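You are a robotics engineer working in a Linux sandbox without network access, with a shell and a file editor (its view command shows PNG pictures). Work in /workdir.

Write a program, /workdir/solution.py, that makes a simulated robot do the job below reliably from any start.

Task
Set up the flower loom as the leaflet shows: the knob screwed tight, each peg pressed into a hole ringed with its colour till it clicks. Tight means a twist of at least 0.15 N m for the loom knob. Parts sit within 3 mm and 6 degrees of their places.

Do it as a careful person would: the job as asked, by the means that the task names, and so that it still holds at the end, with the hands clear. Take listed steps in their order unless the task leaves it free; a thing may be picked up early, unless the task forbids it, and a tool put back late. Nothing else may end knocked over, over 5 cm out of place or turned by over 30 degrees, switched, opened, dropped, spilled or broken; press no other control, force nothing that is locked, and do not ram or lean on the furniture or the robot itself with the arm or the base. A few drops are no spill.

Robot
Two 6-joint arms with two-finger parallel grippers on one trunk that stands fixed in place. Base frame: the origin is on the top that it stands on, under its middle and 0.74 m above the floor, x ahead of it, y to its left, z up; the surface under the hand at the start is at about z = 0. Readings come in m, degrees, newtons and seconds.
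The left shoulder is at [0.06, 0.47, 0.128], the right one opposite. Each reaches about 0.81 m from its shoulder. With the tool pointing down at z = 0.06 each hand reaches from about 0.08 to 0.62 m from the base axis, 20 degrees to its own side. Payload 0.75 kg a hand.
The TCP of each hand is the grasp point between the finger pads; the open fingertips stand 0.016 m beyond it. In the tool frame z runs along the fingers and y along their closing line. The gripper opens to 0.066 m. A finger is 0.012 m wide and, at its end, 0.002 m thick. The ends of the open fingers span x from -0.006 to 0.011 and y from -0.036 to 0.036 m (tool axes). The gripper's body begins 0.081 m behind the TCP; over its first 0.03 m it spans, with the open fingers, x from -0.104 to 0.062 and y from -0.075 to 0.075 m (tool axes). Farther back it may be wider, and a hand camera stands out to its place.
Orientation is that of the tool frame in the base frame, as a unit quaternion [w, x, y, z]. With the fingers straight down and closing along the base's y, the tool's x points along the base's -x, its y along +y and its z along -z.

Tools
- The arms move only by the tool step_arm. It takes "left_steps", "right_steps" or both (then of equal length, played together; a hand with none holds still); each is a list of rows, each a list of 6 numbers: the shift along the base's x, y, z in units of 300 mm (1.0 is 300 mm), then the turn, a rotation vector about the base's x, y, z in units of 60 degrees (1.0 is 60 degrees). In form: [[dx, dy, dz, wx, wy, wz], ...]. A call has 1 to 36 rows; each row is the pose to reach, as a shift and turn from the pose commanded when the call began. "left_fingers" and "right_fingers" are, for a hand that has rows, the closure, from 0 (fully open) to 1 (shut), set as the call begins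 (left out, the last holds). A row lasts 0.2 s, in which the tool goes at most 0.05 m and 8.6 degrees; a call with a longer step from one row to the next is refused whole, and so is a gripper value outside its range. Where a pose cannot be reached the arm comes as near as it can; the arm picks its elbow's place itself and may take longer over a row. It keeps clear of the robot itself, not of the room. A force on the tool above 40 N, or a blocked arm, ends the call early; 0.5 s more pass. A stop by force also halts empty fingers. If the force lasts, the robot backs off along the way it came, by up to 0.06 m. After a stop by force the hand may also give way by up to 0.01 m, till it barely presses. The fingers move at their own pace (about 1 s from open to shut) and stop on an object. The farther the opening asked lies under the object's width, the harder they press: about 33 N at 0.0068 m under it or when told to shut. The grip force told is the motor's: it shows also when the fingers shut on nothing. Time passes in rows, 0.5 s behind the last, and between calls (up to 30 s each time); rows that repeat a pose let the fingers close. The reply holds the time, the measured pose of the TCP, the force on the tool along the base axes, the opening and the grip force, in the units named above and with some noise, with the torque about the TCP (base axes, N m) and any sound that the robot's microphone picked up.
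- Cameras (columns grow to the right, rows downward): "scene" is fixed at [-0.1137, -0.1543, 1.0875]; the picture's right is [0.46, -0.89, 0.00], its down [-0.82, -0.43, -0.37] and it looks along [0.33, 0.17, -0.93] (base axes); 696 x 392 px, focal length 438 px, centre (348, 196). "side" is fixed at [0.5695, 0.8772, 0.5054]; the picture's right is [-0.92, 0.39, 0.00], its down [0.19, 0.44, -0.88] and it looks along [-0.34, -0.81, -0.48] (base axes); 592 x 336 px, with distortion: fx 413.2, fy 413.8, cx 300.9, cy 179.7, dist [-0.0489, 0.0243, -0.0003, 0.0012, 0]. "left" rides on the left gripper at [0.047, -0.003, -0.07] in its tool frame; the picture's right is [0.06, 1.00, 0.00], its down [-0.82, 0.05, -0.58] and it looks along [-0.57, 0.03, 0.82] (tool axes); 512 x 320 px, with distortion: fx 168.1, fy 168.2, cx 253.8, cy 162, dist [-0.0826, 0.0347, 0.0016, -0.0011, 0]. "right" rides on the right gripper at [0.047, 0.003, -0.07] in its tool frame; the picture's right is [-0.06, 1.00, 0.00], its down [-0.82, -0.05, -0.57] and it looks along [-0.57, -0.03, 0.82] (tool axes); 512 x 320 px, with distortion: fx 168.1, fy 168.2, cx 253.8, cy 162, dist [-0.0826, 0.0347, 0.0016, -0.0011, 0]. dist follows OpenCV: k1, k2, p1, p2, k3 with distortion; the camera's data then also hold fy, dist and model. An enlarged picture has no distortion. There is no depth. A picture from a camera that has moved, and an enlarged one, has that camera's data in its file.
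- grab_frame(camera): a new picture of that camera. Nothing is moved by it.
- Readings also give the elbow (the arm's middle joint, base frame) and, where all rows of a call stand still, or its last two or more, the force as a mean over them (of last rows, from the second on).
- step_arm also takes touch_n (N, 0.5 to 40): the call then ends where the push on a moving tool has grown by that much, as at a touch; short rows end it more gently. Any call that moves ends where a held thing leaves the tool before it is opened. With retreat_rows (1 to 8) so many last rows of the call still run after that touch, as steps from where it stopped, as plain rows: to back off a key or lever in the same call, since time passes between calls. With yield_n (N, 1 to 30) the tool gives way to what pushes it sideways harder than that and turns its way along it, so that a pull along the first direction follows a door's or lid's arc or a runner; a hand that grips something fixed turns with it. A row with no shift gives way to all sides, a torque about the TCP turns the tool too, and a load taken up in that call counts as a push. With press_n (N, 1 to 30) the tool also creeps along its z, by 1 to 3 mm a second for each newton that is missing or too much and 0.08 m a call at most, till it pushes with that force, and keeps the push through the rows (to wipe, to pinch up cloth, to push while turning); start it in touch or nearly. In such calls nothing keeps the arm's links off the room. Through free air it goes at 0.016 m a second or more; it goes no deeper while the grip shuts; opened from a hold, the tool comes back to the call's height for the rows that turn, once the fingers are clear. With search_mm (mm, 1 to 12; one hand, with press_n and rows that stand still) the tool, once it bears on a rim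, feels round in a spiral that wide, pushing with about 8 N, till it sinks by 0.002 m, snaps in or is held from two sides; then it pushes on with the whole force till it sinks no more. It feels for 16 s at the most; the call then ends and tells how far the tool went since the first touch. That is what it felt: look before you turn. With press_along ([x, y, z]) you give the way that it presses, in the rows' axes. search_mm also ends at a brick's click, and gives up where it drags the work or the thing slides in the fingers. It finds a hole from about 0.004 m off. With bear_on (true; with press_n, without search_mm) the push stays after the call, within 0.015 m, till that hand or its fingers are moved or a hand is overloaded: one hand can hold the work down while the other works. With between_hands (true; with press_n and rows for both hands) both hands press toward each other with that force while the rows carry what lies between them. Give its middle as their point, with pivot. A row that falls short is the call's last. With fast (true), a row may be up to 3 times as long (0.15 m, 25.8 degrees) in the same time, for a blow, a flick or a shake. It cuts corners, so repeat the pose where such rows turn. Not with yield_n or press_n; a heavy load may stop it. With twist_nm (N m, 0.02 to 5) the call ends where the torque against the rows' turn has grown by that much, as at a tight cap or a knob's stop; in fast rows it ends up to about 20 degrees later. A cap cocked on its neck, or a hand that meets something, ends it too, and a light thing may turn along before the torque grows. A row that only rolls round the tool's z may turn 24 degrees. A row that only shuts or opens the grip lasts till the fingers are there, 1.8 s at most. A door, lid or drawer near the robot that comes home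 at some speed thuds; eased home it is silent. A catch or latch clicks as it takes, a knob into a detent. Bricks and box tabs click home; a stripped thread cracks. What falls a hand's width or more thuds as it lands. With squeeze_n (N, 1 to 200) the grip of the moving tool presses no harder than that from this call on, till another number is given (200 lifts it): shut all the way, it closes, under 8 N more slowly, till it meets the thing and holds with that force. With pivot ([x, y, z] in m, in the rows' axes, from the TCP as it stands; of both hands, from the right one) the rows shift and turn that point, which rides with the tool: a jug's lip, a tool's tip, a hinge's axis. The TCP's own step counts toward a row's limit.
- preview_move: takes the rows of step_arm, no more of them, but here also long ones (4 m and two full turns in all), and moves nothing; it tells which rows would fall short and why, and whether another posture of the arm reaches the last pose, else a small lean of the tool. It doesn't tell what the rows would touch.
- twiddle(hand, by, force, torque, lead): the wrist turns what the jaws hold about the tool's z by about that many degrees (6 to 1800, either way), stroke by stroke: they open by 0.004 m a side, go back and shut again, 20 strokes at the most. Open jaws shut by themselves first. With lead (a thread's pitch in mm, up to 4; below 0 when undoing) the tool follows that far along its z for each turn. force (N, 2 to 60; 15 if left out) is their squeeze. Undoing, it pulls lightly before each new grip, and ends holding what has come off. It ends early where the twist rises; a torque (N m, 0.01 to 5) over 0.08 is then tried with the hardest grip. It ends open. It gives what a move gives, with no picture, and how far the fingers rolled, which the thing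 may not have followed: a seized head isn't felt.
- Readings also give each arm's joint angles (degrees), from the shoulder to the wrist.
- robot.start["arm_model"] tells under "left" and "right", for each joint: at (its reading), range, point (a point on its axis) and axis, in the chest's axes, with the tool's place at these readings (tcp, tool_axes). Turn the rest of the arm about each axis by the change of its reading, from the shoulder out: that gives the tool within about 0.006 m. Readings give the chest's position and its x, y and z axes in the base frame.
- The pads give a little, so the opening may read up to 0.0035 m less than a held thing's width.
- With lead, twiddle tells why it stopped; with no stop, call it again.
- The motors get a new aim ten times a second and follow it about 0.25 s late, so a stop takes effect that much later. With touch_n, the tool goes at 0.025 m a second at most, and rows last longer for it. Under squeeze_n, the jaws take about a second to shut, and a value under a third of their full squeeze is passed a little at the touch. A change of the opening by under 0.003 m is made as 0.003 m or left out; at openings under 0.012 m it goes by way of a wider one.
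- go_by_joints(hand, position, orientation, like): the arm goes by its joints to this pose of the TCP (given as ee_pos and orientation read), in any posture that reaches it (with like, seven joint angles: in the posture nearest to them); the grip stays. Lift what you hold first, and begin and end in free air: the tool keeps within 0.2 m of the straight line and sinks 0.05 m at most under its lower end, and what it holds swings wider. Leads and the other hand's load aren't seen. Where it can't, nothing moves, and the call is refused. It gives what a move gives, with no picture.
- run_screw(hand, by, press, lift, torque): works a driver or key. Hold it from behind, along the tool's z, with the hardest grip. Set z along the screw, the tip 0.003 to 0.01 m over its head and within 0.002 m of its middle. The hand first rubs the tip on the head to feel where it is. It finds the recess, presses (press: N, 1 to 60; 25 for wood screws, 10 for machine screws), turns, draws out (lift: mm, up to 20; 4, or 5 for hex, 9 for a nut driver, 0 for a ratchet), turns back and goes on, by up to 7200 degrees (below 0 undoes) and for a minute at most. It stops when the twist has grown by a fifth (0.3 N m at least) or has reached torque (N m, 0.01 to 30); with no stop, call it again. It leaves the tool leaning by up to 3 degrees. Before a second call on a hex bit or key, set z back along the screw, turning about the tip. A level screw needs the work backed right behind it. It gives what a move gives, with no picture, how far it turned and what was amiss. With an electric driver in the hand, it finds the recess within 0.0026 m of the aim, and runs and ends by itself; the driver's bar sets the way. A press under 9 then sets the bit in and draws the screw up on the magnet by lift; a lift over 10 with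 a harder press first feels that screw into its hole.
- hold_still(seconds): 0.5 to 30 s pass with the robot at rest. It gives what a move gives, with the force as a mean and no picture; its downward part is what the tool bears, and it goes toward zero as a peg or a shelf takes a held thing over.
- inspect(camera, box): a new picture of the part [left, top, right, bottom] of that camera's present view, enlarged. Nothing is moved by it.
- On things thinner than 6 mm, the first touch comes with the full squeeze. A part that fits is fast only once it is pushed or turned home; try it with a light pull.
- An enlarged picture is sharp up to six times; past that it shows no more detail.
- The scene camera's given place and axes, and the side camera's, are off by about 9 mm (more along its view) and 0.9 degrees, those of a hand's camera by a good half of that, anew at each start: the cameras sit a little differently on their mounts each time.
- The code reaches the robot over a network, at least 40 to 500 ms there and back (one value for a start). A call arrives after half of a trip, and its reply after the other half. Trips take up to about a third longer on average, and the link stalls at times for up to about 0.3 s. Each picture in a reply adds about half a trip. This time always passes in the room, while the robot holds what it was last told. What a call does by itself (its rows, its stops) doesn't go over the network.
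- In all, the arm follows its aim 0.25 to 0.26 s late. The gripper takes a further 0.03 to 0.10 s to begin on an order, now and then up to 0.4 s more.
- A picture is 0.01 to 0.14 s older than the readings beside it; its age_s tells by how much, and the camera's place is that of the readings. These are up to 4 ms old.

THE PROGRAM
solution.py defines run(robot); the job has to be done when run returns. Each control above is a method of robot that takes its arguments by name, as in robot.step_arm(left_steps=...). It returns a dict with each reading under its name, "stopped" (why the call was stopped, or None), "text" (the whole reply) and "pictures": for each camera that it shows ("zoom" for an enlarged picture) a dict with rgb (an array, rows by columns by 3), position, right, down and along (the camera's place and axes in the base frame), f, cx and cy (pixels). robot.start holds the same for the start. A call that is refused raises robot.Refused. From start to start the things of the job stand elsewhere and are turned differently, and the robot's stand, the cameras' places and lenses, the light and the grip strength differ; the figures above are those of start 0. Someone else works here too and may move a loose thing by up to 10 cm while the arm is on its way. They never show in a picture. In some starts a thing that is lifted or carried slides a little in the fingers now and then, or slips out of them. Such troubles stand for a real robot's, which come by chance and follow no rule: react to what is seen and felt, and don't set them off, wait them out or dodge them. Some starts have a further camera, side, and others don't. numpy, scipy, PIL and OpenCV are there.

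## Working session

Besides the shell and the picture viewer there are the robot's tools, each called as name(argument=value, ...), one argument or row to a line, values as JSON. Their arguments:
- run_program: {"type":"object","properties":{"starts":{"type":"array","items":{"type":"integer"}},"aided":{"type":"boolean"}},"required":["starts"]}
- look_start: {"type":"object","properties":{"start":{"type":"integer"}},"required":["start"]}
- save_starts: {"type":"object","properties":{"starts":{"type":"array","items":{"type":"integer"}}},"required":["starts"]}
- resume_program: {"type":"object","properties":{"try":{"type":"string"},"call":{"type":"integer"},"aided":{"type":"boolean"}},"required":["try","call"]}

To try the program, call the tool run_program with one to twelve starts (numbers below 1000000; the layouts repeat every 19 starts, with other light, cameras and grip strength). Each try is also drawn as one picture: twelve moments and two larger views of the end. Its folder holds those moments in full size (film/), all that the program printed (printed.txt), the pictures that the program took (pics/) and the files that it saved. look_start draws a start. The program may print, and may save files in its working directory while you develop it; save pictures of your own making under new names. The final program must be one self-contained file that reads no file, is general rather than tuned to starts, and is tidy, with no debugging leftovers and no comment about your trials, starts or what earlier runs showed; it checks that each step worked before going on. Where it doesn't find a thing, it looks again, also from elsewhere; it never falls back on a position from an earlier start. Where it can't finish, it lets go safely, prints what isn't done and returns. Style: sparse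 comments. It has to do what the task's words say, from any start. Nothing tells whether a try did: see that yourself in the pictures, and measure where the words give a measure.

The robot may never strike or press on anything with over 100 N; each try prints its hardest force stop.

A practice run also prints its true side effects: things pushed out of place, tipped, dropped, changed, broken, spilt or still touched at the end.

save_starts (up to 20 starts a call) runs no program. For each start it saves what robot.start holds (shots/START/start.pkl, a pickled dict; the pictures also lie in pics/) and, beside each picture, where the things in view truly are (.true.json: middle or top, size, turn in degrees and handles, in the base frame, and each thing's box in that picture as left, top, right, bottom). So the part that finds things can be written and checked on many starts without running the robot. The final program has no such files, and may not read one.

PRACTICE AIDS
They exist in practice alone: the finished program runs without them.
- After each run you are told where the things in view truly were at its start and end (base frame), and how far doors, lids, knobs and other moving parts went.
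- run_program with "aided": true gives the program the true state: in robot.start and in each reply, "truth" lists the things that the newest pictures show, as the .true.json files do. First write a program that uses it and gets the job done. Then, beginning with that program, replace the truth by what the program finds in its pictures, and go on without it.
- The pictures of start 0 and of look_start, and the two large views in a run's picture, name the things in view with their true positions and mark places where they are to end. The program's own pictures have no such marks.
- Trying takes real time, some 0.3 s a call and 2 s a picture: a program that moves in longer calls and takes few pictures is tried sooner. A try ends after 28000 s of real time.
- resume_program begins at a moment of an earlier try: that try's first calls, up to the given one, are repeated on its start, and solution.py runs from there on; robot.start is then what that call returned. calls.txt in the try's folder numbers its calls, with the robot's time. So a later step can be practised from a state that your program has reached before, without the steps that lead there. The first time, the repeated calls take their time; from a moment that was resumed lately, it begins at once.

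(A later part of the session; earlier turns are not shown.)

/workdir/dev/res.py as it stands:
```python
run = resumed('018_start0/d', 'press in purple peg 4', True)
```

```bash
cd /workdir && ls && wc -l src/* && cat build.sh res.sh lg.sh && ls runs | tail -5 && ls runs/023_start0 runs/023_start0/pics | tail -60
```

```text
build.sh
dev
lg.sh
mont.py
pics
res.sh
runs
shots
solution.py
src
start0
v
  138 src/a_base.py
  120 src/b_view.py
  218 src/c_parts.py
  281 src/d_arm.py
   89 src/e_room.py
   45 src/f_calib.py
  210 src/g_find.py
  231 src/h_job.py
  277 src/i_steps.py
  272 src/j_pegs.py
  119 src/k_run.py
 2000 total
#!/bin/bash
# build.sh [dev files...]
cd /workdir; cat src/*.py > solution.py
for f in "$@"; do cat dev/$f.py >> solution.py; done
python3 -c "import ast;ast.parse(open('solution.py').read())"; wc -l solution.py
#!/bin/bash
# res.sh RUN/STATE [last step] [stop at failure]
cd /workdir; echo "run = resumed('$1', '${2:-none}', ${3:-False})" > dev/res.py; ./build.sh dbg res
grep -h "saved $(basename $1) " runs/$(dirname $1)/log.txt
#!/bin/bash
sed 's/np.float64//g; s/  */ /g; s/\[ /[/g; s/ \]/]/g' /workdir/runs/$1/log.txt | grep -v "${2:- trace}" | cut -c1-${3:-220}
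019_start0
020_start0
021_start0
022_start0
023_start0
screw_the_knob_tight.pkl
solution.py

runs/023_start0/pics:
219_zoom.json
219_zoom.png
268_zoom.json
268_zoom.png
303_zoom.json
303_zoom.png
306_zoom.json
306_zoom.png
308_zoom.json
308_zoom.png
310_zoom.json
310_zoom.png
312_zoom.json
312_zoom.png
320_zoom.json
320_zoom.png
322_zoom.json
322_zoom.png
324_zoom.json
324_zoom.png
330_zoom.json
330_zoom.png
332_zoom.json
332_zoom.png
334_zoom.json
334_zoom.png
343_zoom.json
343_zoom.png
346_zoom.json
346_zoom.png
348_zoom.json
348_zoom.png
362_zoom.json
362_zoom.png
364_zoom.json
364_zoom.png
366_zoom.json
366_zoom.png
374_zoom.json
374_zoom.png
376_zoom.json
376_zoom.png
378_zoom.json
378_zoom.png
386_zoom.json
386_zoom.png
388_zoom.json
388_zoom.png
390_zoom.json
390_zoom.png
402_zoom.json
402_zoom.png
404_zoom.json
404_zoom.png
406_zoom.json
406_zoom.png
```

```bash
cd /workdir && cat src/a_base.py src/b_view.py src/c_parts.py
```

```text
"""Assembles the flower loom: ring, disc and knob, then the pegs colour by colour."""
import itertools
from collections import Counter

import cv2
import numpy as np
from scipy import ndimage
from scipy.optimize import least_squares
from scipy.spatial.distance import cdist

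MM = 1e-3
DEG = np.pi / 180
UP = np.array([0., 0., 1.])
DOWN = np.diag([-1., 1., -1.])


class Failed(Exception):
    pass


class Missed(Failed):
    """A grasp came to nothing; the hand is open and clear again."""


class Stopped(Failed):
    """The robot ended a move early."""


# ---------------------------------------------------------------- geometry

def unit(v):
    return np.asarray(v, float) / np.linalg.norm(v)


def rot(v):
    return cv2.Rodrigues(np.asarray(v, float))[0]


def rotvec(R):
    return cv2.Rodrigues(np.ascontiguousarray(R[:3, :3], float))[0].ravel()


def pose(R=np.eye(3), p=(0, 0, 0)):
    T = np.eye(4)
    T[:3, :3], T[:3, 3] = R, p
    return T


def flat(x, y, z, yaw):
    return pose(rot(UP * yaw), (x, y, z))


def inv(T):
    return pose(T[:3, :3].T, -T[:3, :3].T @ T[:3, 3])


def apply(T, points):
    return np.asarray(points) @ T[:3, :3].T + T[:3, 3]


def shifted(T, d):
    return pose(T[:3, :3], T[:3, 3] + d)


def backed(T, d):
    return shifted(T, -T[:3, 2] * d)


def nudged(T, x):
    return pose(rot(x[3:6]) @ T[:3, :3], T[:3, 3] + x[:3])


def difference(A, B):
    return np.r_[A[:3, 3] - B[:3, 3], rotvec(A[:3, :3] @ B[:3, :3].T)]


def axes(x, z):
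    z = unit(z)
    y = unit(np.cross(z, x))
    return np.c_[np.cross(y, z), y, z]


def yaw_of(T):
    return np.arctan2(T[1, 0], T[0, 0])


def tilt_of(T):
    return np.arccos(np.clip(T[2, 2], -1, 1))


def levelled(T):
    return flat(*T[:3, 3], yaw_of(T))


def wrap(angle, period=2 * np.pi):
    return (angle + period / 2) % period - period / 2


def polar(radius, angles, z=0.):
    angles = np.asarray(angles, float)
    return np.stack([radius * np.cos(angles), radius * np.sin(angles), np.full_like(angles, z)], -1)


def dist(a, b):
    return np.linalg.norm(np.asarray(a) - b, axis=-1)


def quaternion_matrix(q):
    w, x, y, z = unit(q)
    return np.array([[1 - 2 * (y * y + z * z), 2 * (x * y - w * z), 2 * (x * z + w * y)],
                     [2 * (x * y + w * z), 1 - 2 * (x * x + z * z), 2 * (y * z - w * x)],
                     [2 * (x * z - w * y), 2 * (y * z + w * x), 1 - 2 * (x * x + y * y)]])


def quaternion(R):
    v = rotvec(R)
    angle = np.linalg.norm(v)
    return np.r_[np.cos(angle / 2), v * np.sinc(angle / (2 * np.pi)) / 2]


def solve(misses, x, scales, rounds=25):
    """Damped least squares; `scales` are sizes of comparable weight for the unknowns."""
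    r, damping = misses(x), 1e-3
    for _ in range(rounds):
        J = np.array([(misses(x + d * .02) - r) / .02 for d in np.diag(scales)]).T
        H = J.T @ J
        for _ in range(6):
            step = -np.linalg.solve(H + damping * np.diag(np.diag(H) + 1e-6), J.T @ r)
            trial = misses(x + step * scales)
            if trial @ trial < r @ r:
                break
            damping *= 8
        else:
            break
        x, r, damping = x + step * scales, trial, damping / 4
        if np.abs(step).max() < .02:
            break
    return x, r @ r

# ---------------------------------------------------------------- pictures

def camera_pose(picture):
    return pose(axes(picture['right'], picture['along']), picture['position'])


def grown(mask, pixels):
    return (cv2.distanceTransform(1 - mask, cv2.DIST_L2, 3) <= pixels).astype(np.uint8)


def blobs(mask, least):
    """The pixels of each patch of a mask with at least that area."""
    count, labels, stats, _ = cv2.connectedComponentsWithStats(mask.astype(np.uint8))
    return [np.argwhere(labels == k)[:, ::-1] for k in range(1, count) if stats[k, 4] >= least]


class View:
    """An undistorted picture with the pose of its camera."""

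    def __init__(self, picture, T, arm=None, q=None):
        self.rgb, self.f, self.T, self.arm, self.q = picture['rgb'], picture['f'], T, arm, q
        self.centre = np.array([picture['cx'], picture['cy']])
        self.size = np.array(self.rgb.shape[1::-1])
        self.hidden = np.zeros(self.rgb.shape[:2], np.uint8)
        self.balance((0, 0))

    def balance(self, tint):
        self.tint, self._scores = tint, None

    def project(self, points):
        c = apply(inv(self.T), points)
        return c[..., :2] / np.maximum(c[..., 2:], 1e-3) * self.f + self.centre

    def shows(self, points, margin=0):
        px = self.project(points)
        return ((px >= margin) & (px <= self.size - 1 - margin)).all(-1)

    def clear(self, point, margin=8):
        return self.shows(point, margin) and not self.sample(self.hidden, self.project([point]))[0]

    def steepness(self, point):
        return unit(self.T[:3, 3] - point)[2]

    def rays(self, px):
        n = (np.asarray(px, float) - self.centre) / self.f
        d = np.concatenate([n, np.ones_like(n[..., :1])], -1) @ self.T[:3, :3].T
        return d / np.linalg.norm(d, axis=-1, keepdims=True)

    def on_plane(self, px, z):
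        d = self.rays(px)
        return self.T[:3, 3] + d * (z - self.T[2, 3]) / np.minimum(d[..., 2:], -1e-3)

    def scale(self, point):
        """Pixels per metre at a point."""
        return self.f / max(apply(inv(self.T), point)[2], 1e-3)

    def score(self, colour):
        """Above 1 where a pixel has that colour, whatever its brightness."""
        if self._scores is None:
            smooth = cv2.GaussianBlur(self.rgb.astype(np.float32), (0, 0), .7)
            log = np.log(smooth + 4)
            u, v = log[..., 0] - log[..., 1] - self.tint[0], log[..., 2] - log[..., 1] - self.tint[1]
            light = smooth.max(-1)
            lit = np.clip(light / 30, 0, 1)
            self._scores = dict(
                purple=np.minimum(v / .25, (u + .1) / .1) * lit, red=np.minimum((u + .6 * v) / .5, (u - v) / .3) * lit,
                teal=-u / .4 * lit, yellow=(-v - .7 * np.maximum(u, 0)) / .55 * lit,
                wood=u / .1, u=u, v=v, light=light, pale=smooth.min(-1))
        return self._scores[colour]

    def sample(self, image, px):
        return ndimage.map_coordinates(image, [px[..., 1], px[..., 0]], order=1, mode='nearest')

    def mask(self, colour):
        return (self.score(colour) > 1).astype(np.uint8)

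    def edge(self, mask, within, count):
        """Points on the edge of a mask, where the picture is half way between the colours on both sides."""
        contours, _ = cv2.findContours(mask & grown(within, 3), cv2.RETR_EXTERNAL, cv2.CHAIN_APPROX_NONE)
        px = np.vstack([c[:, 0] for c in contours] + [np.zeros((0, 2))])
        px = px[((px > 3) & (px < self.size - 4)).all(1) & (self.sample(within & ~self.hidden, px) > .5)]
        px = px[np.linspace(0, len(px) - 1, min(count, len(px))).astype(int)]
        soft = cv2.GaussianBlur(mask.astype(np.float32), (0, 0), 2)
        inward = np.stack([self.sample(cv2.Sobel(soft, cv2.CV_32F, *d), px) for d in ((1, 0), (0, 1))], -1)
        inward /= dist(inward, 0)[:, None] + 1e-9
        steps = np.linspace(-3, 3, 13)[:, None]
        for _ in range(2):
            across = px[:, None] - inward[:, None] * steps
            colours = np.stack([self.sample(self.rgb[..., k].astype(np.float32), across) for k in range(3)], -1)
            colours -= colours[:, -2:].mean(1, keepdims=True)
            contrast = colours[:, :2].mean(1)
            share = np.einsum('nkc,nc->nk', colours, contrast) / (dist(contrast, 0)[:, None] ** 2 + 1)
            px = px - inward * (np.clip(share, -.2, 1.2).mean(1, keepdims=True) - .5) * 6.5
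        return px[dist(contrast, 0) > 14]

    def outline(self, mask, within, count=120):
        return self.T[:3, 3], self.rays(self.edge(mask, within, count))

    def hull(self, points):
        mask = np.zeros(self.rgb.shape[:2], np.uint8)
        px = np.clip(self.project(points), -4000, 4000)
        cv2.fillConvexPoly(mask, cv2.convexHull(np.round(px).astype(np.int32)), 1)
        return mask

    def rims(self, colour):
        """Middles and diameters, in pixels, of the whole coloured rims round holes."""
        contours, tree = cv2.findContours(self.mask(colour), cv2.RETR_CCOMP, cv2.CHAIN_APPROX_NONE)
        found = []
        for i, contour in enumerate(contours):
            px = contour[:, 0]
            if tree[0, i, 3] >= 0 or tree[0, i, 2] < 0 or len(px) < 16:
                continue
            if px.min() < 1 or (px > self.size - 2).any():
                continue
            middle, (minor, major), _ = cv2.fitEllipse(contour)
            if minor > .35 * major and abs(cv2.contourArea(contour) / (np.pi * minor * major / 4) - 1) < .035:
                found.append((*middle, major))
        return np.array(found).reshape(-1, 3)


# ---------------------------------------------------------------- the parts

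RIM = 8.5 * MM
PLATE, PLATE_TOP, WHEEL_TOP, STUD_TOP = 98 * MM, 28 * MM, 42 * MM, 70 * MM


class Rims:
    """Holes with coloured rims, in the plane z = 0."""

    def __init__(self, holes, tints):
        self.holes, self.tints = np.array(holes), np.array(tints)

    def spot(self, view, T, reach):
        """The whole rims that show near where this pose puts them, as (hole numbers, pixels)."""
        holes, index, px = apply(T, self.holes), [], []
        for colour in sorted(set(self.tints)):
            for *middle, size in view.rims(colour):
                away = np.where(self.tints == colour, dist(view.project(holes), middle), np.inf)
                scale = view.scale(holes[away.argmin()])
                if away.min() < reach * scale and .7 < size / scale / (2 * RIM) < 1.8:
                    index.append(away.argmin())
                    px.append(middle)
        return np.array(index, int), np.array(px)

    def misses(self, T, view, index, px):
        """How far, in mm, the rims were seen from where this pose puts them."""
        holes = apply(T, self.holes[index])
        return ((view.project(holes) - px) / view.scale(holes.mean(0)) / MM).ravel()

    def landings(self, T, eye, rays, colour):
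        """For rays at rims of one colour: where each lands, from the nearest hole, and that hole's number."""
        eye, rays = apply(inv(T), eye), rays @ T[:3, :3]
        points, own = eye - rays * eye[2] / rays[:, 2:], np.flatnonzero(self.tints == colour)
        index = own[cdist(points, self.holes[own]).argmin(1)]
        return (points - self.holes[index])[:, :2], index

    def gaps(self, T, outlines):
        return np.concatenate([dist(self.landings(T, *outline)[0], 0) - RIM for outline in outlines])

    def trace(self, T, views, give, reach):
        """Fits the pose to all that shows of the rims' edges; returns it and the share seen of each rim."""
        start, give, scales = T, np.array(give), np.repeat([MM, .01], 3)
        edges = [(*view.outline(view.mask(colour), 1 - view.hidden, 3000), colour) for view in views for colour in sorted(set(self.tints))]
        whole = [(view, *found) for view in views for found in [self.spot(view, T, reach)] if len(found[0])]
        if sum(len(index) for _, index, _ in whole) > 2:
            misses = lambda x: np.concatenate([self.misses(nudged(start, x), *sighting) for sighting in whole] + [.15 * x / give])
            x = least_squares(misses, np.zeros(6), x_scale=give, loss='soft_l1', f_scale=.3).x
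        else:
            steps = np.linspace(-reach, reach, 2 * int(reach / (1.5 * MM)) + 1)
            sparse = [(eye, rays[::len(rays) // 250 + 1], colour) for eye, rays, colour in edges]
            x = max((np.array([a, b, 0, 0, 0, 0]) for a in steps for b in steps),
                    key=lambda x: np.exp(-(self.gaps(nudged(start, x), sparse) / MM) ** 2).sum())
        for band in (2.2 * MM, MM):
            outlines = []
            for eye, rays, colour in edges:
                rays = rays[np.abs(self.gaps(nudged(start, x), [(eye, rays, colour)])) < band]
                outlines.append((eye, rays[::len(rays) // 200 + 1], colour))

            def misses(x):
                gaps = self.gaps(nudged(start, x), outlines) / (band / 3)
                return np.r_[.3 * gaps / np.hypot(1, gaps), x / give]

            x, _ = solve(misses, x, scales, 12)
        seen = np.zeros((len(self.holes), 12), bool)
        for outline in outlines:
            points, index = self.landings(nudged(start, x), *outline)
            on = np.abs(dist(points, 0) - RIM) < .5 * MM
            seen[index[on], (np.arctan2(*points[on].T) // (np.pi / 6)).astype(int) % 12] = True
        note('   trace', sum(len(w[1]) for w in whole), seen.sum(1))
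        return nudged(start, x), seen.mean(1)


class Wheel(Rims):
    """The ring or the disc. Its frame lies in its top face, with x through a hole of the first colour."""

    def __init__(self, name, colours, circle, turn, tubes):
        super().__init__(polar(circle, np.arange(8) * np.pi / 4), colours * 4)
        self.name, self.colours, self.circle, self.turn = name, colours, circle, turn
        self.tubes = np.array(tubes) * MM
        self.radius = self.tubes[0, 0]
        self.balls = np.c_[polar(circle, np.arange(24) * np.pi / 12, -7 * MM), [13 * MM] * 24]

    def middle(self, T):
        return T[:3, 3]

    def cover(self, view, T):
        return view.hull(apply(T, np.vstack([polar(r, np.arange(24) * np.pi / 12, z) for r, *ends, _ in self.tubes for z in ends])))

    def match(self, view, z, yaw=0.):
        """The wheel's pose, taken as level at height z, and its rims as (hole numbers, pixels)."""
        rims = np.array([(k, *r) for k, colour in enumerate(self.colours) for r in view.rims(colour)]).reshape(-1, 4)
        places = view.on_plane(rims[:, 1:3], z)
        sizes = np.array([r[3] / view.scale(p) / (2 * RIM) for r, p in zip(rims, places)])
        keep = (sizes > .7) & (sizes < 1.8)
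        kind, px, xy = rims[keep, 0].astype(int), rims[keep, 1:3], places[keep] @ [1, 1j, 0]
        model = self.holes @ [1, 1j, 0]
        best = (2, None, None)
        for i, j in itertools.combinations(range(len(xy)), 2):
            for k in range(kind[j], 8, 2):
                if k == kind[i]:
                    continue
                turn = (xy[j] - xy[i]) / (model[k] - model[kind[i]])
                if abs(abs(turn) - 1) > .15:
                    continue
                gaps = np.abs(xy[:, None] - xy[i] - turn * (model - model[kind[i]]))
                gaps[kind[:, None] != np.arange(8) % 2] = 1
                misses = gaps.min(1) / (.15 * self.circle)
                quality = np.clip(1 - misses ** 2, 0, 1).sum()
                if quality > best[0] + 1e-6:
                    best = (quality, misses < 1, gaps.argmin(1))
        if best[0] < 2.5:
            return None
        xy, px, index = xy[best[1]], px[best[1]], best[2][best[1]]
        turn = np.angle(np.vdot(model[index] - model[index].mean(), xy - xy.mean()))
        middle = xy.mean() - np.exp(1j * turn) * model[index].mean()
        quarters = int(np.round(wrap(turn - yaw) / (np.pi / 2)))
        return flat(middle.real, middle.imag, z, turn - quarters * np.pi / 2), (index + 2 * quarters) % 8, px


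RING = Wheel('ring', ('teal', 'yellow'), 75 * MM, 0, [(88, -14, 0, 62)])
DISC = Wheel('disc', ('purple', 'red'), 43 * MM, 22.5 * DEG, [(56, -14, 0, 0), (15, 0, 16, 0)])


class Solid:
    """A turned part, given by its outline (mm along z from the top, mm of radius)."""

    CELL, PAD = .2 * MM, 30 * MM

    def __init__(self, name, outline, tubes):
        self.name, self.outline, self.tubes = name, np.array(outline) * MM, np.array(tubes) * MM
        self.length, self.radius = self.outline.max(0)
        shape = np.round((self.outline.max(0) + [2 * self.PAD, self.PAD]) / self.CELL).astype(int)
        cells = np.moveaxis(np.indices(shape), 0, -1) * self.CELL - [self.PAD, 0]
        corners = np.vstack([[0, 0], self.outline, [self.length, 0]])
        self.depth = np.min([dist(cells, a + np.clip((cells - a) @ (b - a) / ((b - a) @ (b - a)), 0, 1)[..., None] * (b - a))
                             for a, b in zip(corners, corners[1:])], 0)
        self.depth[cells[..., 1] < np.interp(cells[..., 0], *self.outline.T, left=-1, right=-1)] *= -1
        self.balls = np.array([(0, 0, s, self.radius) for s in np.linspace(self.radius, self.length - self.radius, 7)])

    def middle(self, T):
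        return T[:3, 3] + T[:3, 2] * self.length / 2

    def at(self, middle, axis):
        axis = unit(axis)
        return pose(axes(UP if abs(axis[2]) < .9 else [1, 0, 0], axis), middle - axis * self.length / 2)

    def gaps(self, T, eye, rays):
        """How far each ray passes from the surface; below 0 where it cuts the part."""
        eye, rays = apply(inv(T), eye), rays @ T[:3, :3]
        reach = np.hypot(self.length / 2, self.radius)
        t = rays @ (UP * self.length / 2 - eye)
        for span in (np.linspace(-reach, reach, 31), np.linspace(-reach, reach, 13) / 18):
            x, y, z = (eye[k] + (t[:, None] + span) * rays[:, k:k + 1] for k in range(3))
            depth = ndimage.map_coordinates(self.depth, [(z + self.PAD) / self.CELL, np.hypot(x, y) / self.CELL], order=1, mode='nearest')
            t = t + span[depth.argmin(1)]
        return depth.min(1)

    def cover(self, view, T):
        """The pixels that the part takes up."""
        rings = [apply(T, polar(r, np.arange(16) * np.pi / 8, s)) for s, r in self.outline]
        return np.bitwise_or.reduce([view.hull(np.vstack(pair)) for pair in zip(rings, rings[1:])])

    def fit(self, T, outlines, give, coarse=True):
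        """Moves the part till it touches the rays of the outlines, given as (eye, rays)."""
        middle = self.middle(T)

        def posed(x):
            R = T[:3, :3] @ rot([x[3], x[4], 0])
            return pose(R, middle + x[:3] - R[:, 2] * self.length / 2)

        def misses(x, scale):
            gaps = np.concatenate([self.gaps(posed(x), eye, rays) for eye, rays in outlines]) / scale
            return np.r_[np.sign(gaps) * np.sqrt(np.log1p(gaps ** 2)) if scale > MM else gaps / np.hypot(1, gaps), x / give]

        x = np.zeros(5)
        for scale in [2 * MM] * coarse + [.6 * MM]:
            x, _ = solve(lambda x: misses(x, scale), x, np.repeat([MM, .04], [3, 2]), 12)
        return posed(x)

    def overlap(self, T, shots):
        """The share of the part that lies on the masks of the shots, given as (view, mask)."""
        both = seen = 0
        for view, mask in shots:
            cover, area = self.cover(view, T) & ~view.hidden, view.scale(self.middle(T)) ** 2
            both, seen = both + (cover & mask).sum() / area, seen + cover.sum() / area
        return both / (seen + (5 * MM) ** 2)

    def trace(self, T, shots, give, reaches=(7 * MM, 2.5 * MM)):
        """Fits the part to the edges of the masks near it; returns its pose and overlap."""
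        count = 40 + 120 // max(1, len(shots))
        for reach in reaches:
            outlines = [view.outline(mask, grown(self.cover(view, T), reach * view.scale(self.middle(T))), count) for view, mask in shots]
            outlines = [(eye, rays) for eye, rays in outlines if len(rays) > 8]
            if not outlines:
                return T, 0.
            T = self.fit(T, outlines, np.array(give), reach > 3 * MM)
        return T, self.overlap(T, shots)


PEG = Solid('peg', [(0, 3.9), (2.6, 5.9), (6.5, 5.9), (8.7, 4.4), (32.7, 4.4), (35.2, 6), (36.9, 6), (37, 2.9), (47, 2.9), (48, 1.8)],
            [(6, 0, 8, 0), (4.4, 0, 48, 0), (6, 34, 37, 0)])
KNOB = Solid('knob', [(0, 12.5), (4, 13.7), (16, 13.7), (20, 12.5)], [(14, 0, 20, 0)])
COLOURS = ('purple', 'red', 'teal', 'yellow')


class Thing:
    """A part on the table, on the loom or in a hand."""

    def __init__(self, part, T, colour=None):
        self.part, self.T, self.colour, self.tries = part, T, colour, 0

    @property
    def middle(self):
        return self.part.middle(self.T)

    def blocks(self):
        return [tube(self.T, *size) for size in self.part.tubes]
```

```bash
cd /workdir && cat src/d_arm.py src/e_room.py src/f_calib.py
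```

```text
# ---------------------------------------------------------------- arms

JOINTS = [0, 1, 3, 4, 5, 6]
OPEN = 66 * MM
TIP = np.array([3, 0, 15]) * MM
AHEAD = 10 * DEG


def hand_balls():
    """The shut hand as balls in the tool frame: place, radius and the side of the finger that each rides on."""
    balls = []
    for side, z in itertools.product((1, -1), np.r_[15:-9:-2, -13:-62:-7]):
        r = 0 if z > -10 else 5
        low, high = np.interp(-z, [-15, 0, 20, 60], [-2.5, -7.5, -15, -28]), np.interp(-z, [-15, 0, 20, 60], [8.5, 11.5, 16.5, 28])
        inner, outer = .14 * (15 - z), 1.7 + .47 * (15 - z)
        for x in np.linspace(low + r, high - r, int((high - low) / (3 + r)) + 1):
            balls += [(x, side * y, z, r, side) for y in (inner + r, outer - r)]
    balls += [(x, y, -88, 20, 0) for x in (-12, 12) for y in range(-60, 61, 20)]
    balls += [(x, 0, z, 20, 0) for x in (28, 44) for z in (-88, -100)]
    balls += [(x, y, z, 20, 0) for x in (-40, -60, -80, -100) for y in (-6, 6) for z in (-106, -128)]
    balls += [(0, 0, z, 35, 0) for z in range(-125, -230, -25)]
    return np.array(balls) * [MM, MM, MM, MM, 1]


HAND = hand_balls()
HAND_BODY = np.r_[np.flatnonzero(HAND[:, 2] < -20 * MM), len(HAND) + np.arange(11)]


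def hand_at(T, opening):
    places = HAND[:, :3] + np.outer(HAND[:, 4], [0, opening / 2, 0])
    return np.c_[apply(T, places), HAND[:, 3]]


class Arm:
    """Poses and `q` are calibrated ones; `aim` is the command, in the motors' own angles."""

    STIFFNESS = np.array([43, 265, 227, 10.4, 37, 10.4])

    def __init__(self, robot, name):
        self.robot, self.name = robot, name
        start, model = robot.start, robot.start['arm_model'][name]
        chest = np.array(start['chest position'])
        self.zero = np.radians(model['at'])[JOINTS]
        self.limits = np.radians(model['range'])[JOINTS]
        self.points = np.array(model['point'])[JOINTS] + chest
        self.axes = np.array([unit(model['axis'][j]) for j in JOINTS])
        x, _, z = model['tool_axes']
        self.home = pose(axes(x, z), model['tcp'] + chest)
        self.shoulder = self.points[1]
        self.side = np.sign(self.shoulder[1])
        self.lens = start['pictures'][name]
        self.given_mount = inv(self.home) @ camera_pose(self.lens)
        self.mount = self.given_mount.copy()
        self.offset = np.zeros(6)
        self.aim = self.zero.copy()
        self.slack = np.zeros(6)
        self.bias = np.zeros(6)
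        self.held, self.grip = None, np.eye(4)
        self.tint = (0, 0)
        self.heard = ''
        self.adrift, self.parked = True, False
        self.read(start)

    def chain(self, q):
        T, points, spin = np.eye(4), [], []
        for p, a, angle in zip(self.points, self.axes, q - self.zero):
            points.append(T[:3, :3] @ p + T[:3, 3])
            spin.append(T[:3, :3] @ a)
            R = rot(a * angle)
            T = T @ pose(R, p - R @ p)
        return T @ self.home, np.array(points), np.array(spin)

    def fk(self, q):
        return self.chain(q)[0]

    def jacobian(self, q):
        T, points, spin = self.chain(q)
        return T, np.vstack([np.cross(spin, T[:3, 3] - points).T, spin.T])

    def ik(self, T, margin=6 * DEG):
        """The posture with the elbow up and the wrist bent down, or None."""
        upper, fore = self.points[2] - self.shoulder, self.points[4] - self.points[2]
        a, b = dist(upper, 0), dist(fore, 0)
        wrist = T[:3, 3] - dist(self.home[:3, 3], self.points[4]) * T[:3, 2] - self.shoulder
        span = dist(wrist, 0)
        if not .1 < span < (a + b) * (1 - margin / 15):
            return None
        rise = np.arcsin(wrist[2] / span)
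        high = rise + np.arccos((a * a + span * span - b * b) / (2 * a * span))
        low = rise - np.arccos((b * b + span * span - a * a) / (2 * b * span))
        bearing = np.arctan2(wrist[1], wrist[0])
        lift = np.arctan2(upper[2], upper[:2] @ unit(fore[:2])) - high
        forearm = rot(UP * bearing) @ rot([0, -low, 0])
        z, x = T[:3, 2] @ forearm, T[:3, 0] @ forearm
        roll, bend = np.arctan2(-z[1], -z[2]), np.arccos(np.clip(z[0], -1, 1))
        x = x @ rot([-roll, 0, 0]) @ rot([0, bend, 0])
        q = np.array([bearing * self.axes[0, 2], self.zero[1] + lift, self.zero[2] + np.arcsin(fore[2] / b) - low - lift,
                      roll * self.axes[3] @ -unit(fore), bend, np.arctan2(x[1], -x[2]) * self.axes[5] @ self.home[:3, 2]])
        inside = (q > self.limits[:, 0] + margin) & (q < self.limits[:, 1] - margin)
        return q if inside.all() and bend > 3 * margin and abs(roll) < 130 * DEG else None

    def polished(self, q, T):
        F, J = self.jacobian(q)
        return q + np.linalg.solve(J, difference(T, F))

    def balls(self, q, opening=None):
        T, joints, _ = self.chain(q)
        links = np.vstack([np.linspace(joints[1], joints[2], 7), np.linspace(joints[2], joints[4], 7)])[3:]
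        load = self.held.part.balls if self.held else np.zeros((0, 4))
        load = np.c_[apply(T @ self.grip, load[:, :3]), load[:, 3]]
        return np.vstack([hand_at(T, self.width if opening is None else opening), np.c_[links, np.where(dist(links, joints[2]) < .02, 55, 35) * MM], load])

    def refined(self, q, T):
        """Joint readings sharpened by a pose reading."""
        F, J = self.jacobian(q)
        weight = 1 / np.r_[[.12 * MM] * 3, [.06 * DEG] * 3]
        A = np.vstack([J * weight[:, None], np.eye(6) / (.06 * DEG)])
        return q + np.linalg.lstsq(A, np.r_[difference(T, F) * weight, np.zeros(6)], rcond=None)[0]

    def read(self, reply):
        get = lambda key: reply[f'{self.name}_{key}']
        T = pose(quaternion_matrix(get('orientation')), get('ee_pos'))
        self.motors = self.refined(np.radians(get('joint angles'))[JOINTS], T)
        self.width, self.force = get('gripper_width'), np.array(get('ft_force'))
        self.twist = -T[:3, 2] @ get('ft_torque')
        self.reply = reply
        self.heard += ' '.join(line for line in reply.get('text', '').splitlines() if line.startswith('heard'))

    @property
    def q(self):
        return self.motors + self.offset

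    @property
    def T(self):
        return self.fk(self.q)

    def stretch(self, q):
        return dist(self.chain(q)[1][4, :2], self.shoulder[:2])

    def sag(self, q):
        """Where the joints rest, beside their command, but for friction."""
        return np.array([0, 2.2 * self.stretch(q), .5, 0, 0, 0]) * DEG + self.bias

    def friction(self, q):
        return np.array([.11, .25 + self.stretch(q), .35, .15, .15, .15]) * DEG

    @property
    def goal(self):
        """The posture in which the present command should leave a free arm."""
        return self.aim + self.sag(self.aim) - self.slack + self.offset

    def anchor(self):
        """Rows are relative to the last command; this makes that command a known one."""
        self.bias = np.zeros(6)
        self.aim = self.motors - self.sag(self.motors)
        T = self.fk(self.aim)
        self.read(self.robot.go_by_joints(hand=self.name, position=T[:3, 3].tolist(), orientation=quaternion(T).tolist()))
        self.slack = np.clip(self.aim + self.sag(self.aim) - self.motors, -self.friction(self.aim), self.friction(self.aim))
        self.adrift = False

    def lose_track(self):
        """After a stop the command is the pose at which the arm was then."""
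        self.bias, self.slack, self.adrift = np.zeros(6), np.zeros(6), True
        self.aim = self.motors - self.sag(self.motors) / 2

    def play(self, aims, opening=None, **options):
        if opening is not None:
            options[f'{self.name}_fingers'] = float(np.clip(1 - opening / OPEN, 0, 1))
        for k in range(0, len(aims), 36):
            part, before = aims[k:k + 36], self.fk(self.aim)
            rows = [(difference(self.fk(q), before) / np.repeat([.3, 60 * DEG], 3)).tolist() for q in part]
            self.read(self.robot.step_arm(**{f'{self.name}_steps': rows}, **options))
            if self.reply['stopped']:
                self.lose_track()
                raise Stopped(f'the {self.name} arm was stopped: {self.reply["stopped"]}')
            band = self.friction(part[-1])
            for aim in part:
                self.aim, self.slack = aim, np.clip(self.slack + aim - self.aim, -band, band)
        return self.reply

    def follow(self, postures, speed=.2, rest=2, **options):
        """Runs through postures with a soft start and end, leading each joint by its friction."""
        path = np.array([self.goal, *postures])
        fine = np.concatenate([np.linspace(a, b, 6, endpoint=False) for a, b in zip(path, path[1:])] + [path[-1:]])
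        poses = [self.fk(q) for q in fine]
        steps = np.array([difference(b, a) for a, b in zip(poses, poses[1:])])
        turn_rate = min(34, 10 + 150 * speed) * DEG
        seconds = np.maximum(dist(steps[:, :3], 0) / min(speed, .17), dist(steps[:, 3:], 0) / turn_rate)
        clock = np.r_[0, np.cumsum(np.maximum(seconds, np.abs(np.diff(fine, axis=0)).max(1) / (50 * DEG)) + 1e-9)]
        n = int(np.ceil(clock[-1] / .2))
        pace = np.ones(1) if n < 2 else np.r_[.5, np.ones(n - 1), .5]
        ticks = np.r_[0, np.cumsum(pace)] / pace.sum() * clock[-1]
        marks = np.array([np.interp(ticks, clock, column) for column in fine.T]).T - self.offset
        aims, slack = [], self.slack
        for before, q in zip(marks, marks[1:]):
            band = self.friction(q)
            slack = np.clip(slack + (q - before) * band / (.12 * DEG), -band, band)
            aims.append(q - self.sag(q) + slack)
        return self.play(aims + aims[-1:] * rest, **options)

    def straight(self, T, q=None):
        start = self.fk(self.goal if q is None else q)
        d = difference(T, start)
        n = int(max(dist(d[:3], 0) / .012, dist(d[3:], 0) / (8 * DEG))) + 1
        poses = [nudged(start, d * k / n) for k in range(1, n + 1)]
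        postures = [self.ik(P, margin=DEG) for P in poses]
        if any(q is None for q in postures):
            return None
        return [self.polished(q, P) for q, P in zip(postures, poses)]

    def line(self, T, speed=.1, **options):
        postures = self.straight(T)
        if postures is None:
            raise Failed(f'the {self.name} hand cannot reach {np.round(T[:3, 3], 3)}')
        return self.follow(postures, speed, **options)

    def miss(self, T, point=TIP):
        return apply(inv(T) @ self.T, point) - point

    def glide(self, T, speed=.04, **options):
        """A slow line through free air; what the joints fall short by is made up for in the next moves."""
        self.line(T, speed, **options)
        self.bias = self.bias + .6 * (self.q - self.goal)

    def line_up(self, T, way, across, point=TIP):
        """Comes along `way` to T, and comes again while a point of the tool ends out of line."""
        for attempt in range(4):
            if attempt:
                self.line(shifted(T, -way * 10 * MM), .06, rest=1)
            self.glide(T)
            if dist(np.cross(apply(self.T, point) - apply(T, point), way), 0) < across * (1 + attempt / 5):
                return

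    def lean(self, q, force, rest=2):
        """Commands the posture q with so much more as makes the soft joints push with that force."""
        F, J = self.jacobian(q)
        torque = J.T @ np.r_[force, np.cross(F[:3, :3] @ TIP, force)]
        return self.follow([q + torque / self.STIFFNESS], .03, rest)

    def roll(self, angle, step=15 * DEG, **options):
        """Turns the tool about its own z, by the last joint alone."""
        n, turn = int(abs(angle) / step) + 1, np.eye(6)[5] * angle * np.sign(self.axes[5] @ self.home[:3, 2])
        self.play([self.aim + turn * k / n for k in (*range(1, n + 1), n, n)], **options)

    def fingers(self, opening, **options):
        rows = 2 + int(5 * abs(opening - self.width) / OPEN)
        return self.play([self.aim] * rows, opening, **options)

    def viewpoint(self, target, R, distance):
        """The pose with orientation R from which the target shows clear of the fingers."""
        return pose(R, target - R @ (np.array([-np.sin(AHEAD), 0, np.cos(AHEAD)]) * distance + self.mount[:3, 3]))

    def look(self, point=None, radius=None, box=None):
        """An enlarged picture of a ball of that radius, of a box, or the whole view."""
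        size = np.array(self.lens['rgb'].shape[1::-1], float)
        middle, half = size / 2, size / 2
        if point is not None:
            c = apply(inv(self.T @ self.mount), point)
            depth = max(c[2], .02)
            n = c[:2] / depth
            k1, k2 = self.lens.get('dist', [0, 0])[:2]
            middle = n * (1 + k1 * (n @ n) + k2 * (n @ n) ** 2) * self.lens['f'] + [self.lens['cx'], self.lens['cy']]
            half = size / size[1] * np.clip(radius / depth * self.lens['f'] * (1 + n @ n / 2), size[1] / 12, size[1] / 2)
            middle = np.clip(middle, half, size - half)
        box = np.r_[middle - half, middle + half] if box is None else np.tile(size, 2) * box
        picture = self.robot.inspect(camera=self.name, box=np.round(box).astype(int).tolist())['pictures']['zoom']
        self.motors = self.refined(self.motors, camera_pose(picture) @ inv(self.given_mount))
        view = View(picture, self.T @ self.mount, self, self.motors.copy())
        view.balance(self.tint)
        fingers = hand_at(self.T, self.width)[:, :3]
        for side in (1, -1):
            view.hidden |= view.hull(fingers[(HAND[:, 4] == side) & (HAND[:, 2] > -45 * MM)])
        grow = int(1.6 * MM * view.scale(self.T[:3, 3])) | 1
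        view.hidden = cv2.dilate(view.hidden, np.ones((grow, grow)))
        return view

    def placed(self, view):
        view.T = self.fk(view.q + self.offset) @ self.mount
        return view


# ---------------------------------------------------------------- obstacles and paths

class Block:
    """A box, or with `bore` a tube along z, given by its middle and half sizes."""

    def __init__(self, T, half, bore=None):
        self.back, self.half, self.bore = inv(T), np.array(half), bore
        self.middle, self.size = T[:3, 3], dist(half, 0)

    def gaps(self, points):
        d = np.abs(apply(self.back, points))
        if self.bore is None:
            d -= self.half
        else:
            out = np.hypot(d[:, 0], d[:, 1])
            d = np.c_[np.maximum(out - self.half[0], self.bore - out if self.bore else -1), d[:, 2] - self.half[1]]
        return dist(np.maximum(d, 0), 0) + np.minimum(d.max(1), 0)


def tube(T, radius, low, high, bore=0.):
    return Block(T @ flat(0, 0, (low + high) / 2, 0), (radius, (high - low) / 2), bore)


def box(T, low, high):
    return Block(T @ pose(p=np.add(low, high) / 2), np.subtract(high, low) / 2)


def base_blocks(T):
    dowels = [tube(T @ pose(p=p), 3 * MM, 0, 38 * MM) for p in polar(75 * MM, np.radians([22.5, 112.5, 202.5, 292.5]))]
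    return [box(T, (-PLATE, -PLATE, 0), (PLATE, PLATE, PLATE_TOP)), tube(T, 11 * MM, 0, 40 * MM), tube(T, 4 * MM, 0, STUD_TOP)] + dowels


def tray_blocks(T):
    bars = [box(T, np.array([x - 11, -83, 0]) * MM, np.array([x + 11, 83, 18]) * MM) for x in (-22, 22)]
    return [box(T, np.array([-41, -105, -10]) * MM, np.array([249, 105, 6]) * MM)] + bars


def clearance(balls, blocks):
    middle = balls[:, :3].mean(0)
    reach = (dist(balls[:, :3], middle) + balls[:, 3]).max() + .04
    near = [b for b in blocks if dist(b.middle, middle) < reach + b.size]
    return min([(b.gaps(balls[:, :3]) - balls[:, 3]).min() for b in near] + [.04])


def thinned(balls):
    return balls[(balls[:, 3] > 5 * MM) | (np.arange(len(balls)) % 7 == 0)]


def between(a, b):
    return (cdist(a[:, :3], b[:, :3]) - a[:, 3:] - b[:, 3]).min()


def leg_is_free(arm, a, b, blocks, other, margin):
    n = int(np.abs(b - a)[:5].sum() / (3 * DEG) + abs(b - a)[5] / (8 * DEG)) + 2
    for part in np.array_split(np.linspace(a, b, n + 1)[1:], max(1, n // 6)):
        balls = np.vstack([thinned(arm.balls(q)) for q in part])
        if clearance(balls, blocks) < margin or between(balls, other) < margin + 5 * MM:
            return False
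    return True


def route(arm, q, blocks, other):
    """Postures that lead clear of everything from where the arm is to q, or None."""
    start, other = arm.goal, thinned(other.balls(other.q))
    ends = np.vstack([thinned(arm.balls(p)) for p in (start, q)])
    margin = min(.02, .8 * min(clearance(ends, blocks), between(ends, other) - 5 * MM) - MM)

    def raised(p, height):
        T = arm.fk(p)
        out = T[:3, 3] - arm.shoulder
        inward = -unit(out * [1, 1, 0]) * np.clip(dist(out[:2], 0) - .42, 0, .1) * height / .1
        return arm.ik(shifted(T, UP * height + inward), margin=2 * DEG)

    def detours():
        for a, b in ((0, 0), (.05, 0), (0, .05), (.05, .05), (.11, .11)):
            yield [raised(start, a)] * (a > 0) + [raised(q, b)] * (b > 0)
        rng = np.random.default_rng(0)
        for k in range(250):
            middle = start + (q - start) * rng.uniform(.2, .8) + rng.normal(size=6) * [12, 12, 12, 10, 10, 25] * DEG * (1 + k / 100)
            middle = arm.ik(shifted(arm.fk(middle), UP * .05))
            yield [raised(start, .04)] * (k % 2) + [middle] + [raised(q, .04)] * (k // 2 % 2)

    for vias in detours():
        path = [start, *vias, q]
        if all(p is not None for p in vias) and all(leg_is_free(arm, a, b, blocks, other, margin) for a, b in zip(path, path[1:])):
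            return path[1:]
    return None


# ---------------------------------------------------------------- calibration

CORNER = np.array([8.5, 0, 15.5]) * MM


def fingertips(views):
    """The pixels of the two open fingers' inner tip corners, from pictures of one box with changing background."""
    lightest = np.max([v.score('light') / np.percentile(v.score('light'), 75) for v in views], 0)
    mask = cv2.morphologyEx((lightest < .56).astype(np.uint8), cv2.MORPH_OPEN, np.ones((3, 3)))
    count, labels, stats, middles = cv2.connectedComponentsWithStats(mask)
    if count < 3:
        return None
    corners = []
    for side, label in zip((-1, 1), sorted(1 + np.argsort(stats[1:, 4])[-2:], key=lambda k: middles[k, 0])):
        rows, columns = np.nonzero(labels == label)
        k = (rows + side * columns * .8).argmin()
        corners.append((columns[k], rows[k]))
    return np.array(corners, float)


def calibrate(arms, wheels, sightings, tips):
    """Fits joint offsets, camera mounts and the wheels' poses to the rims and fingertips seen; returns the misses."""
    start = dict(wheels)
    give = np.r_[np.tile([.05] * 6 + [5 * MM] * 3 + [.008] * 3, len(arms)), np.tile([.03, .03, .03, .03, .1], len(wheels))]

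    def misses(x):
        parts = iter(np.split(x, np.cumsum([6, 6] * len(arms) + [5] * len(wheels))))
        for arm in arms:
            arm.offset, mount = next(parts), next(parts)
            arm.mount = nudged(arm.given_mount, mount)
        for wheel in wheels:
            wheels[wheel] = nudged(start[wheel], np.insert(next(parts), 2, 0))
        out = [wheel.misses(wheels[wheel], view.arm.placed(view), index, px) for wheel, view, index, px in sightings]
        for view, width, px in tips:
            view.T = view.arm.mount
            out.append(((view.project(CORNER + np.outer([-.5, .5], [0, width, 0])) - px) / view.scale(CORNER) / MM).ravel())
        return out

    x = np.zeros(len(give))
    for loss, scale in (('soft_l1', 1), ('cauchy', .5)):
        x = least_squares(lambda x: np.r_[np.concatenate(misses(x)), .2 * x / give], x, x_scale=give, loss=loss,
                          f_scale=scale, max_nfev=40).x
    return np.array([np.median(np.abs(m)) for m in misses(x)[:len(sightings)]])
```

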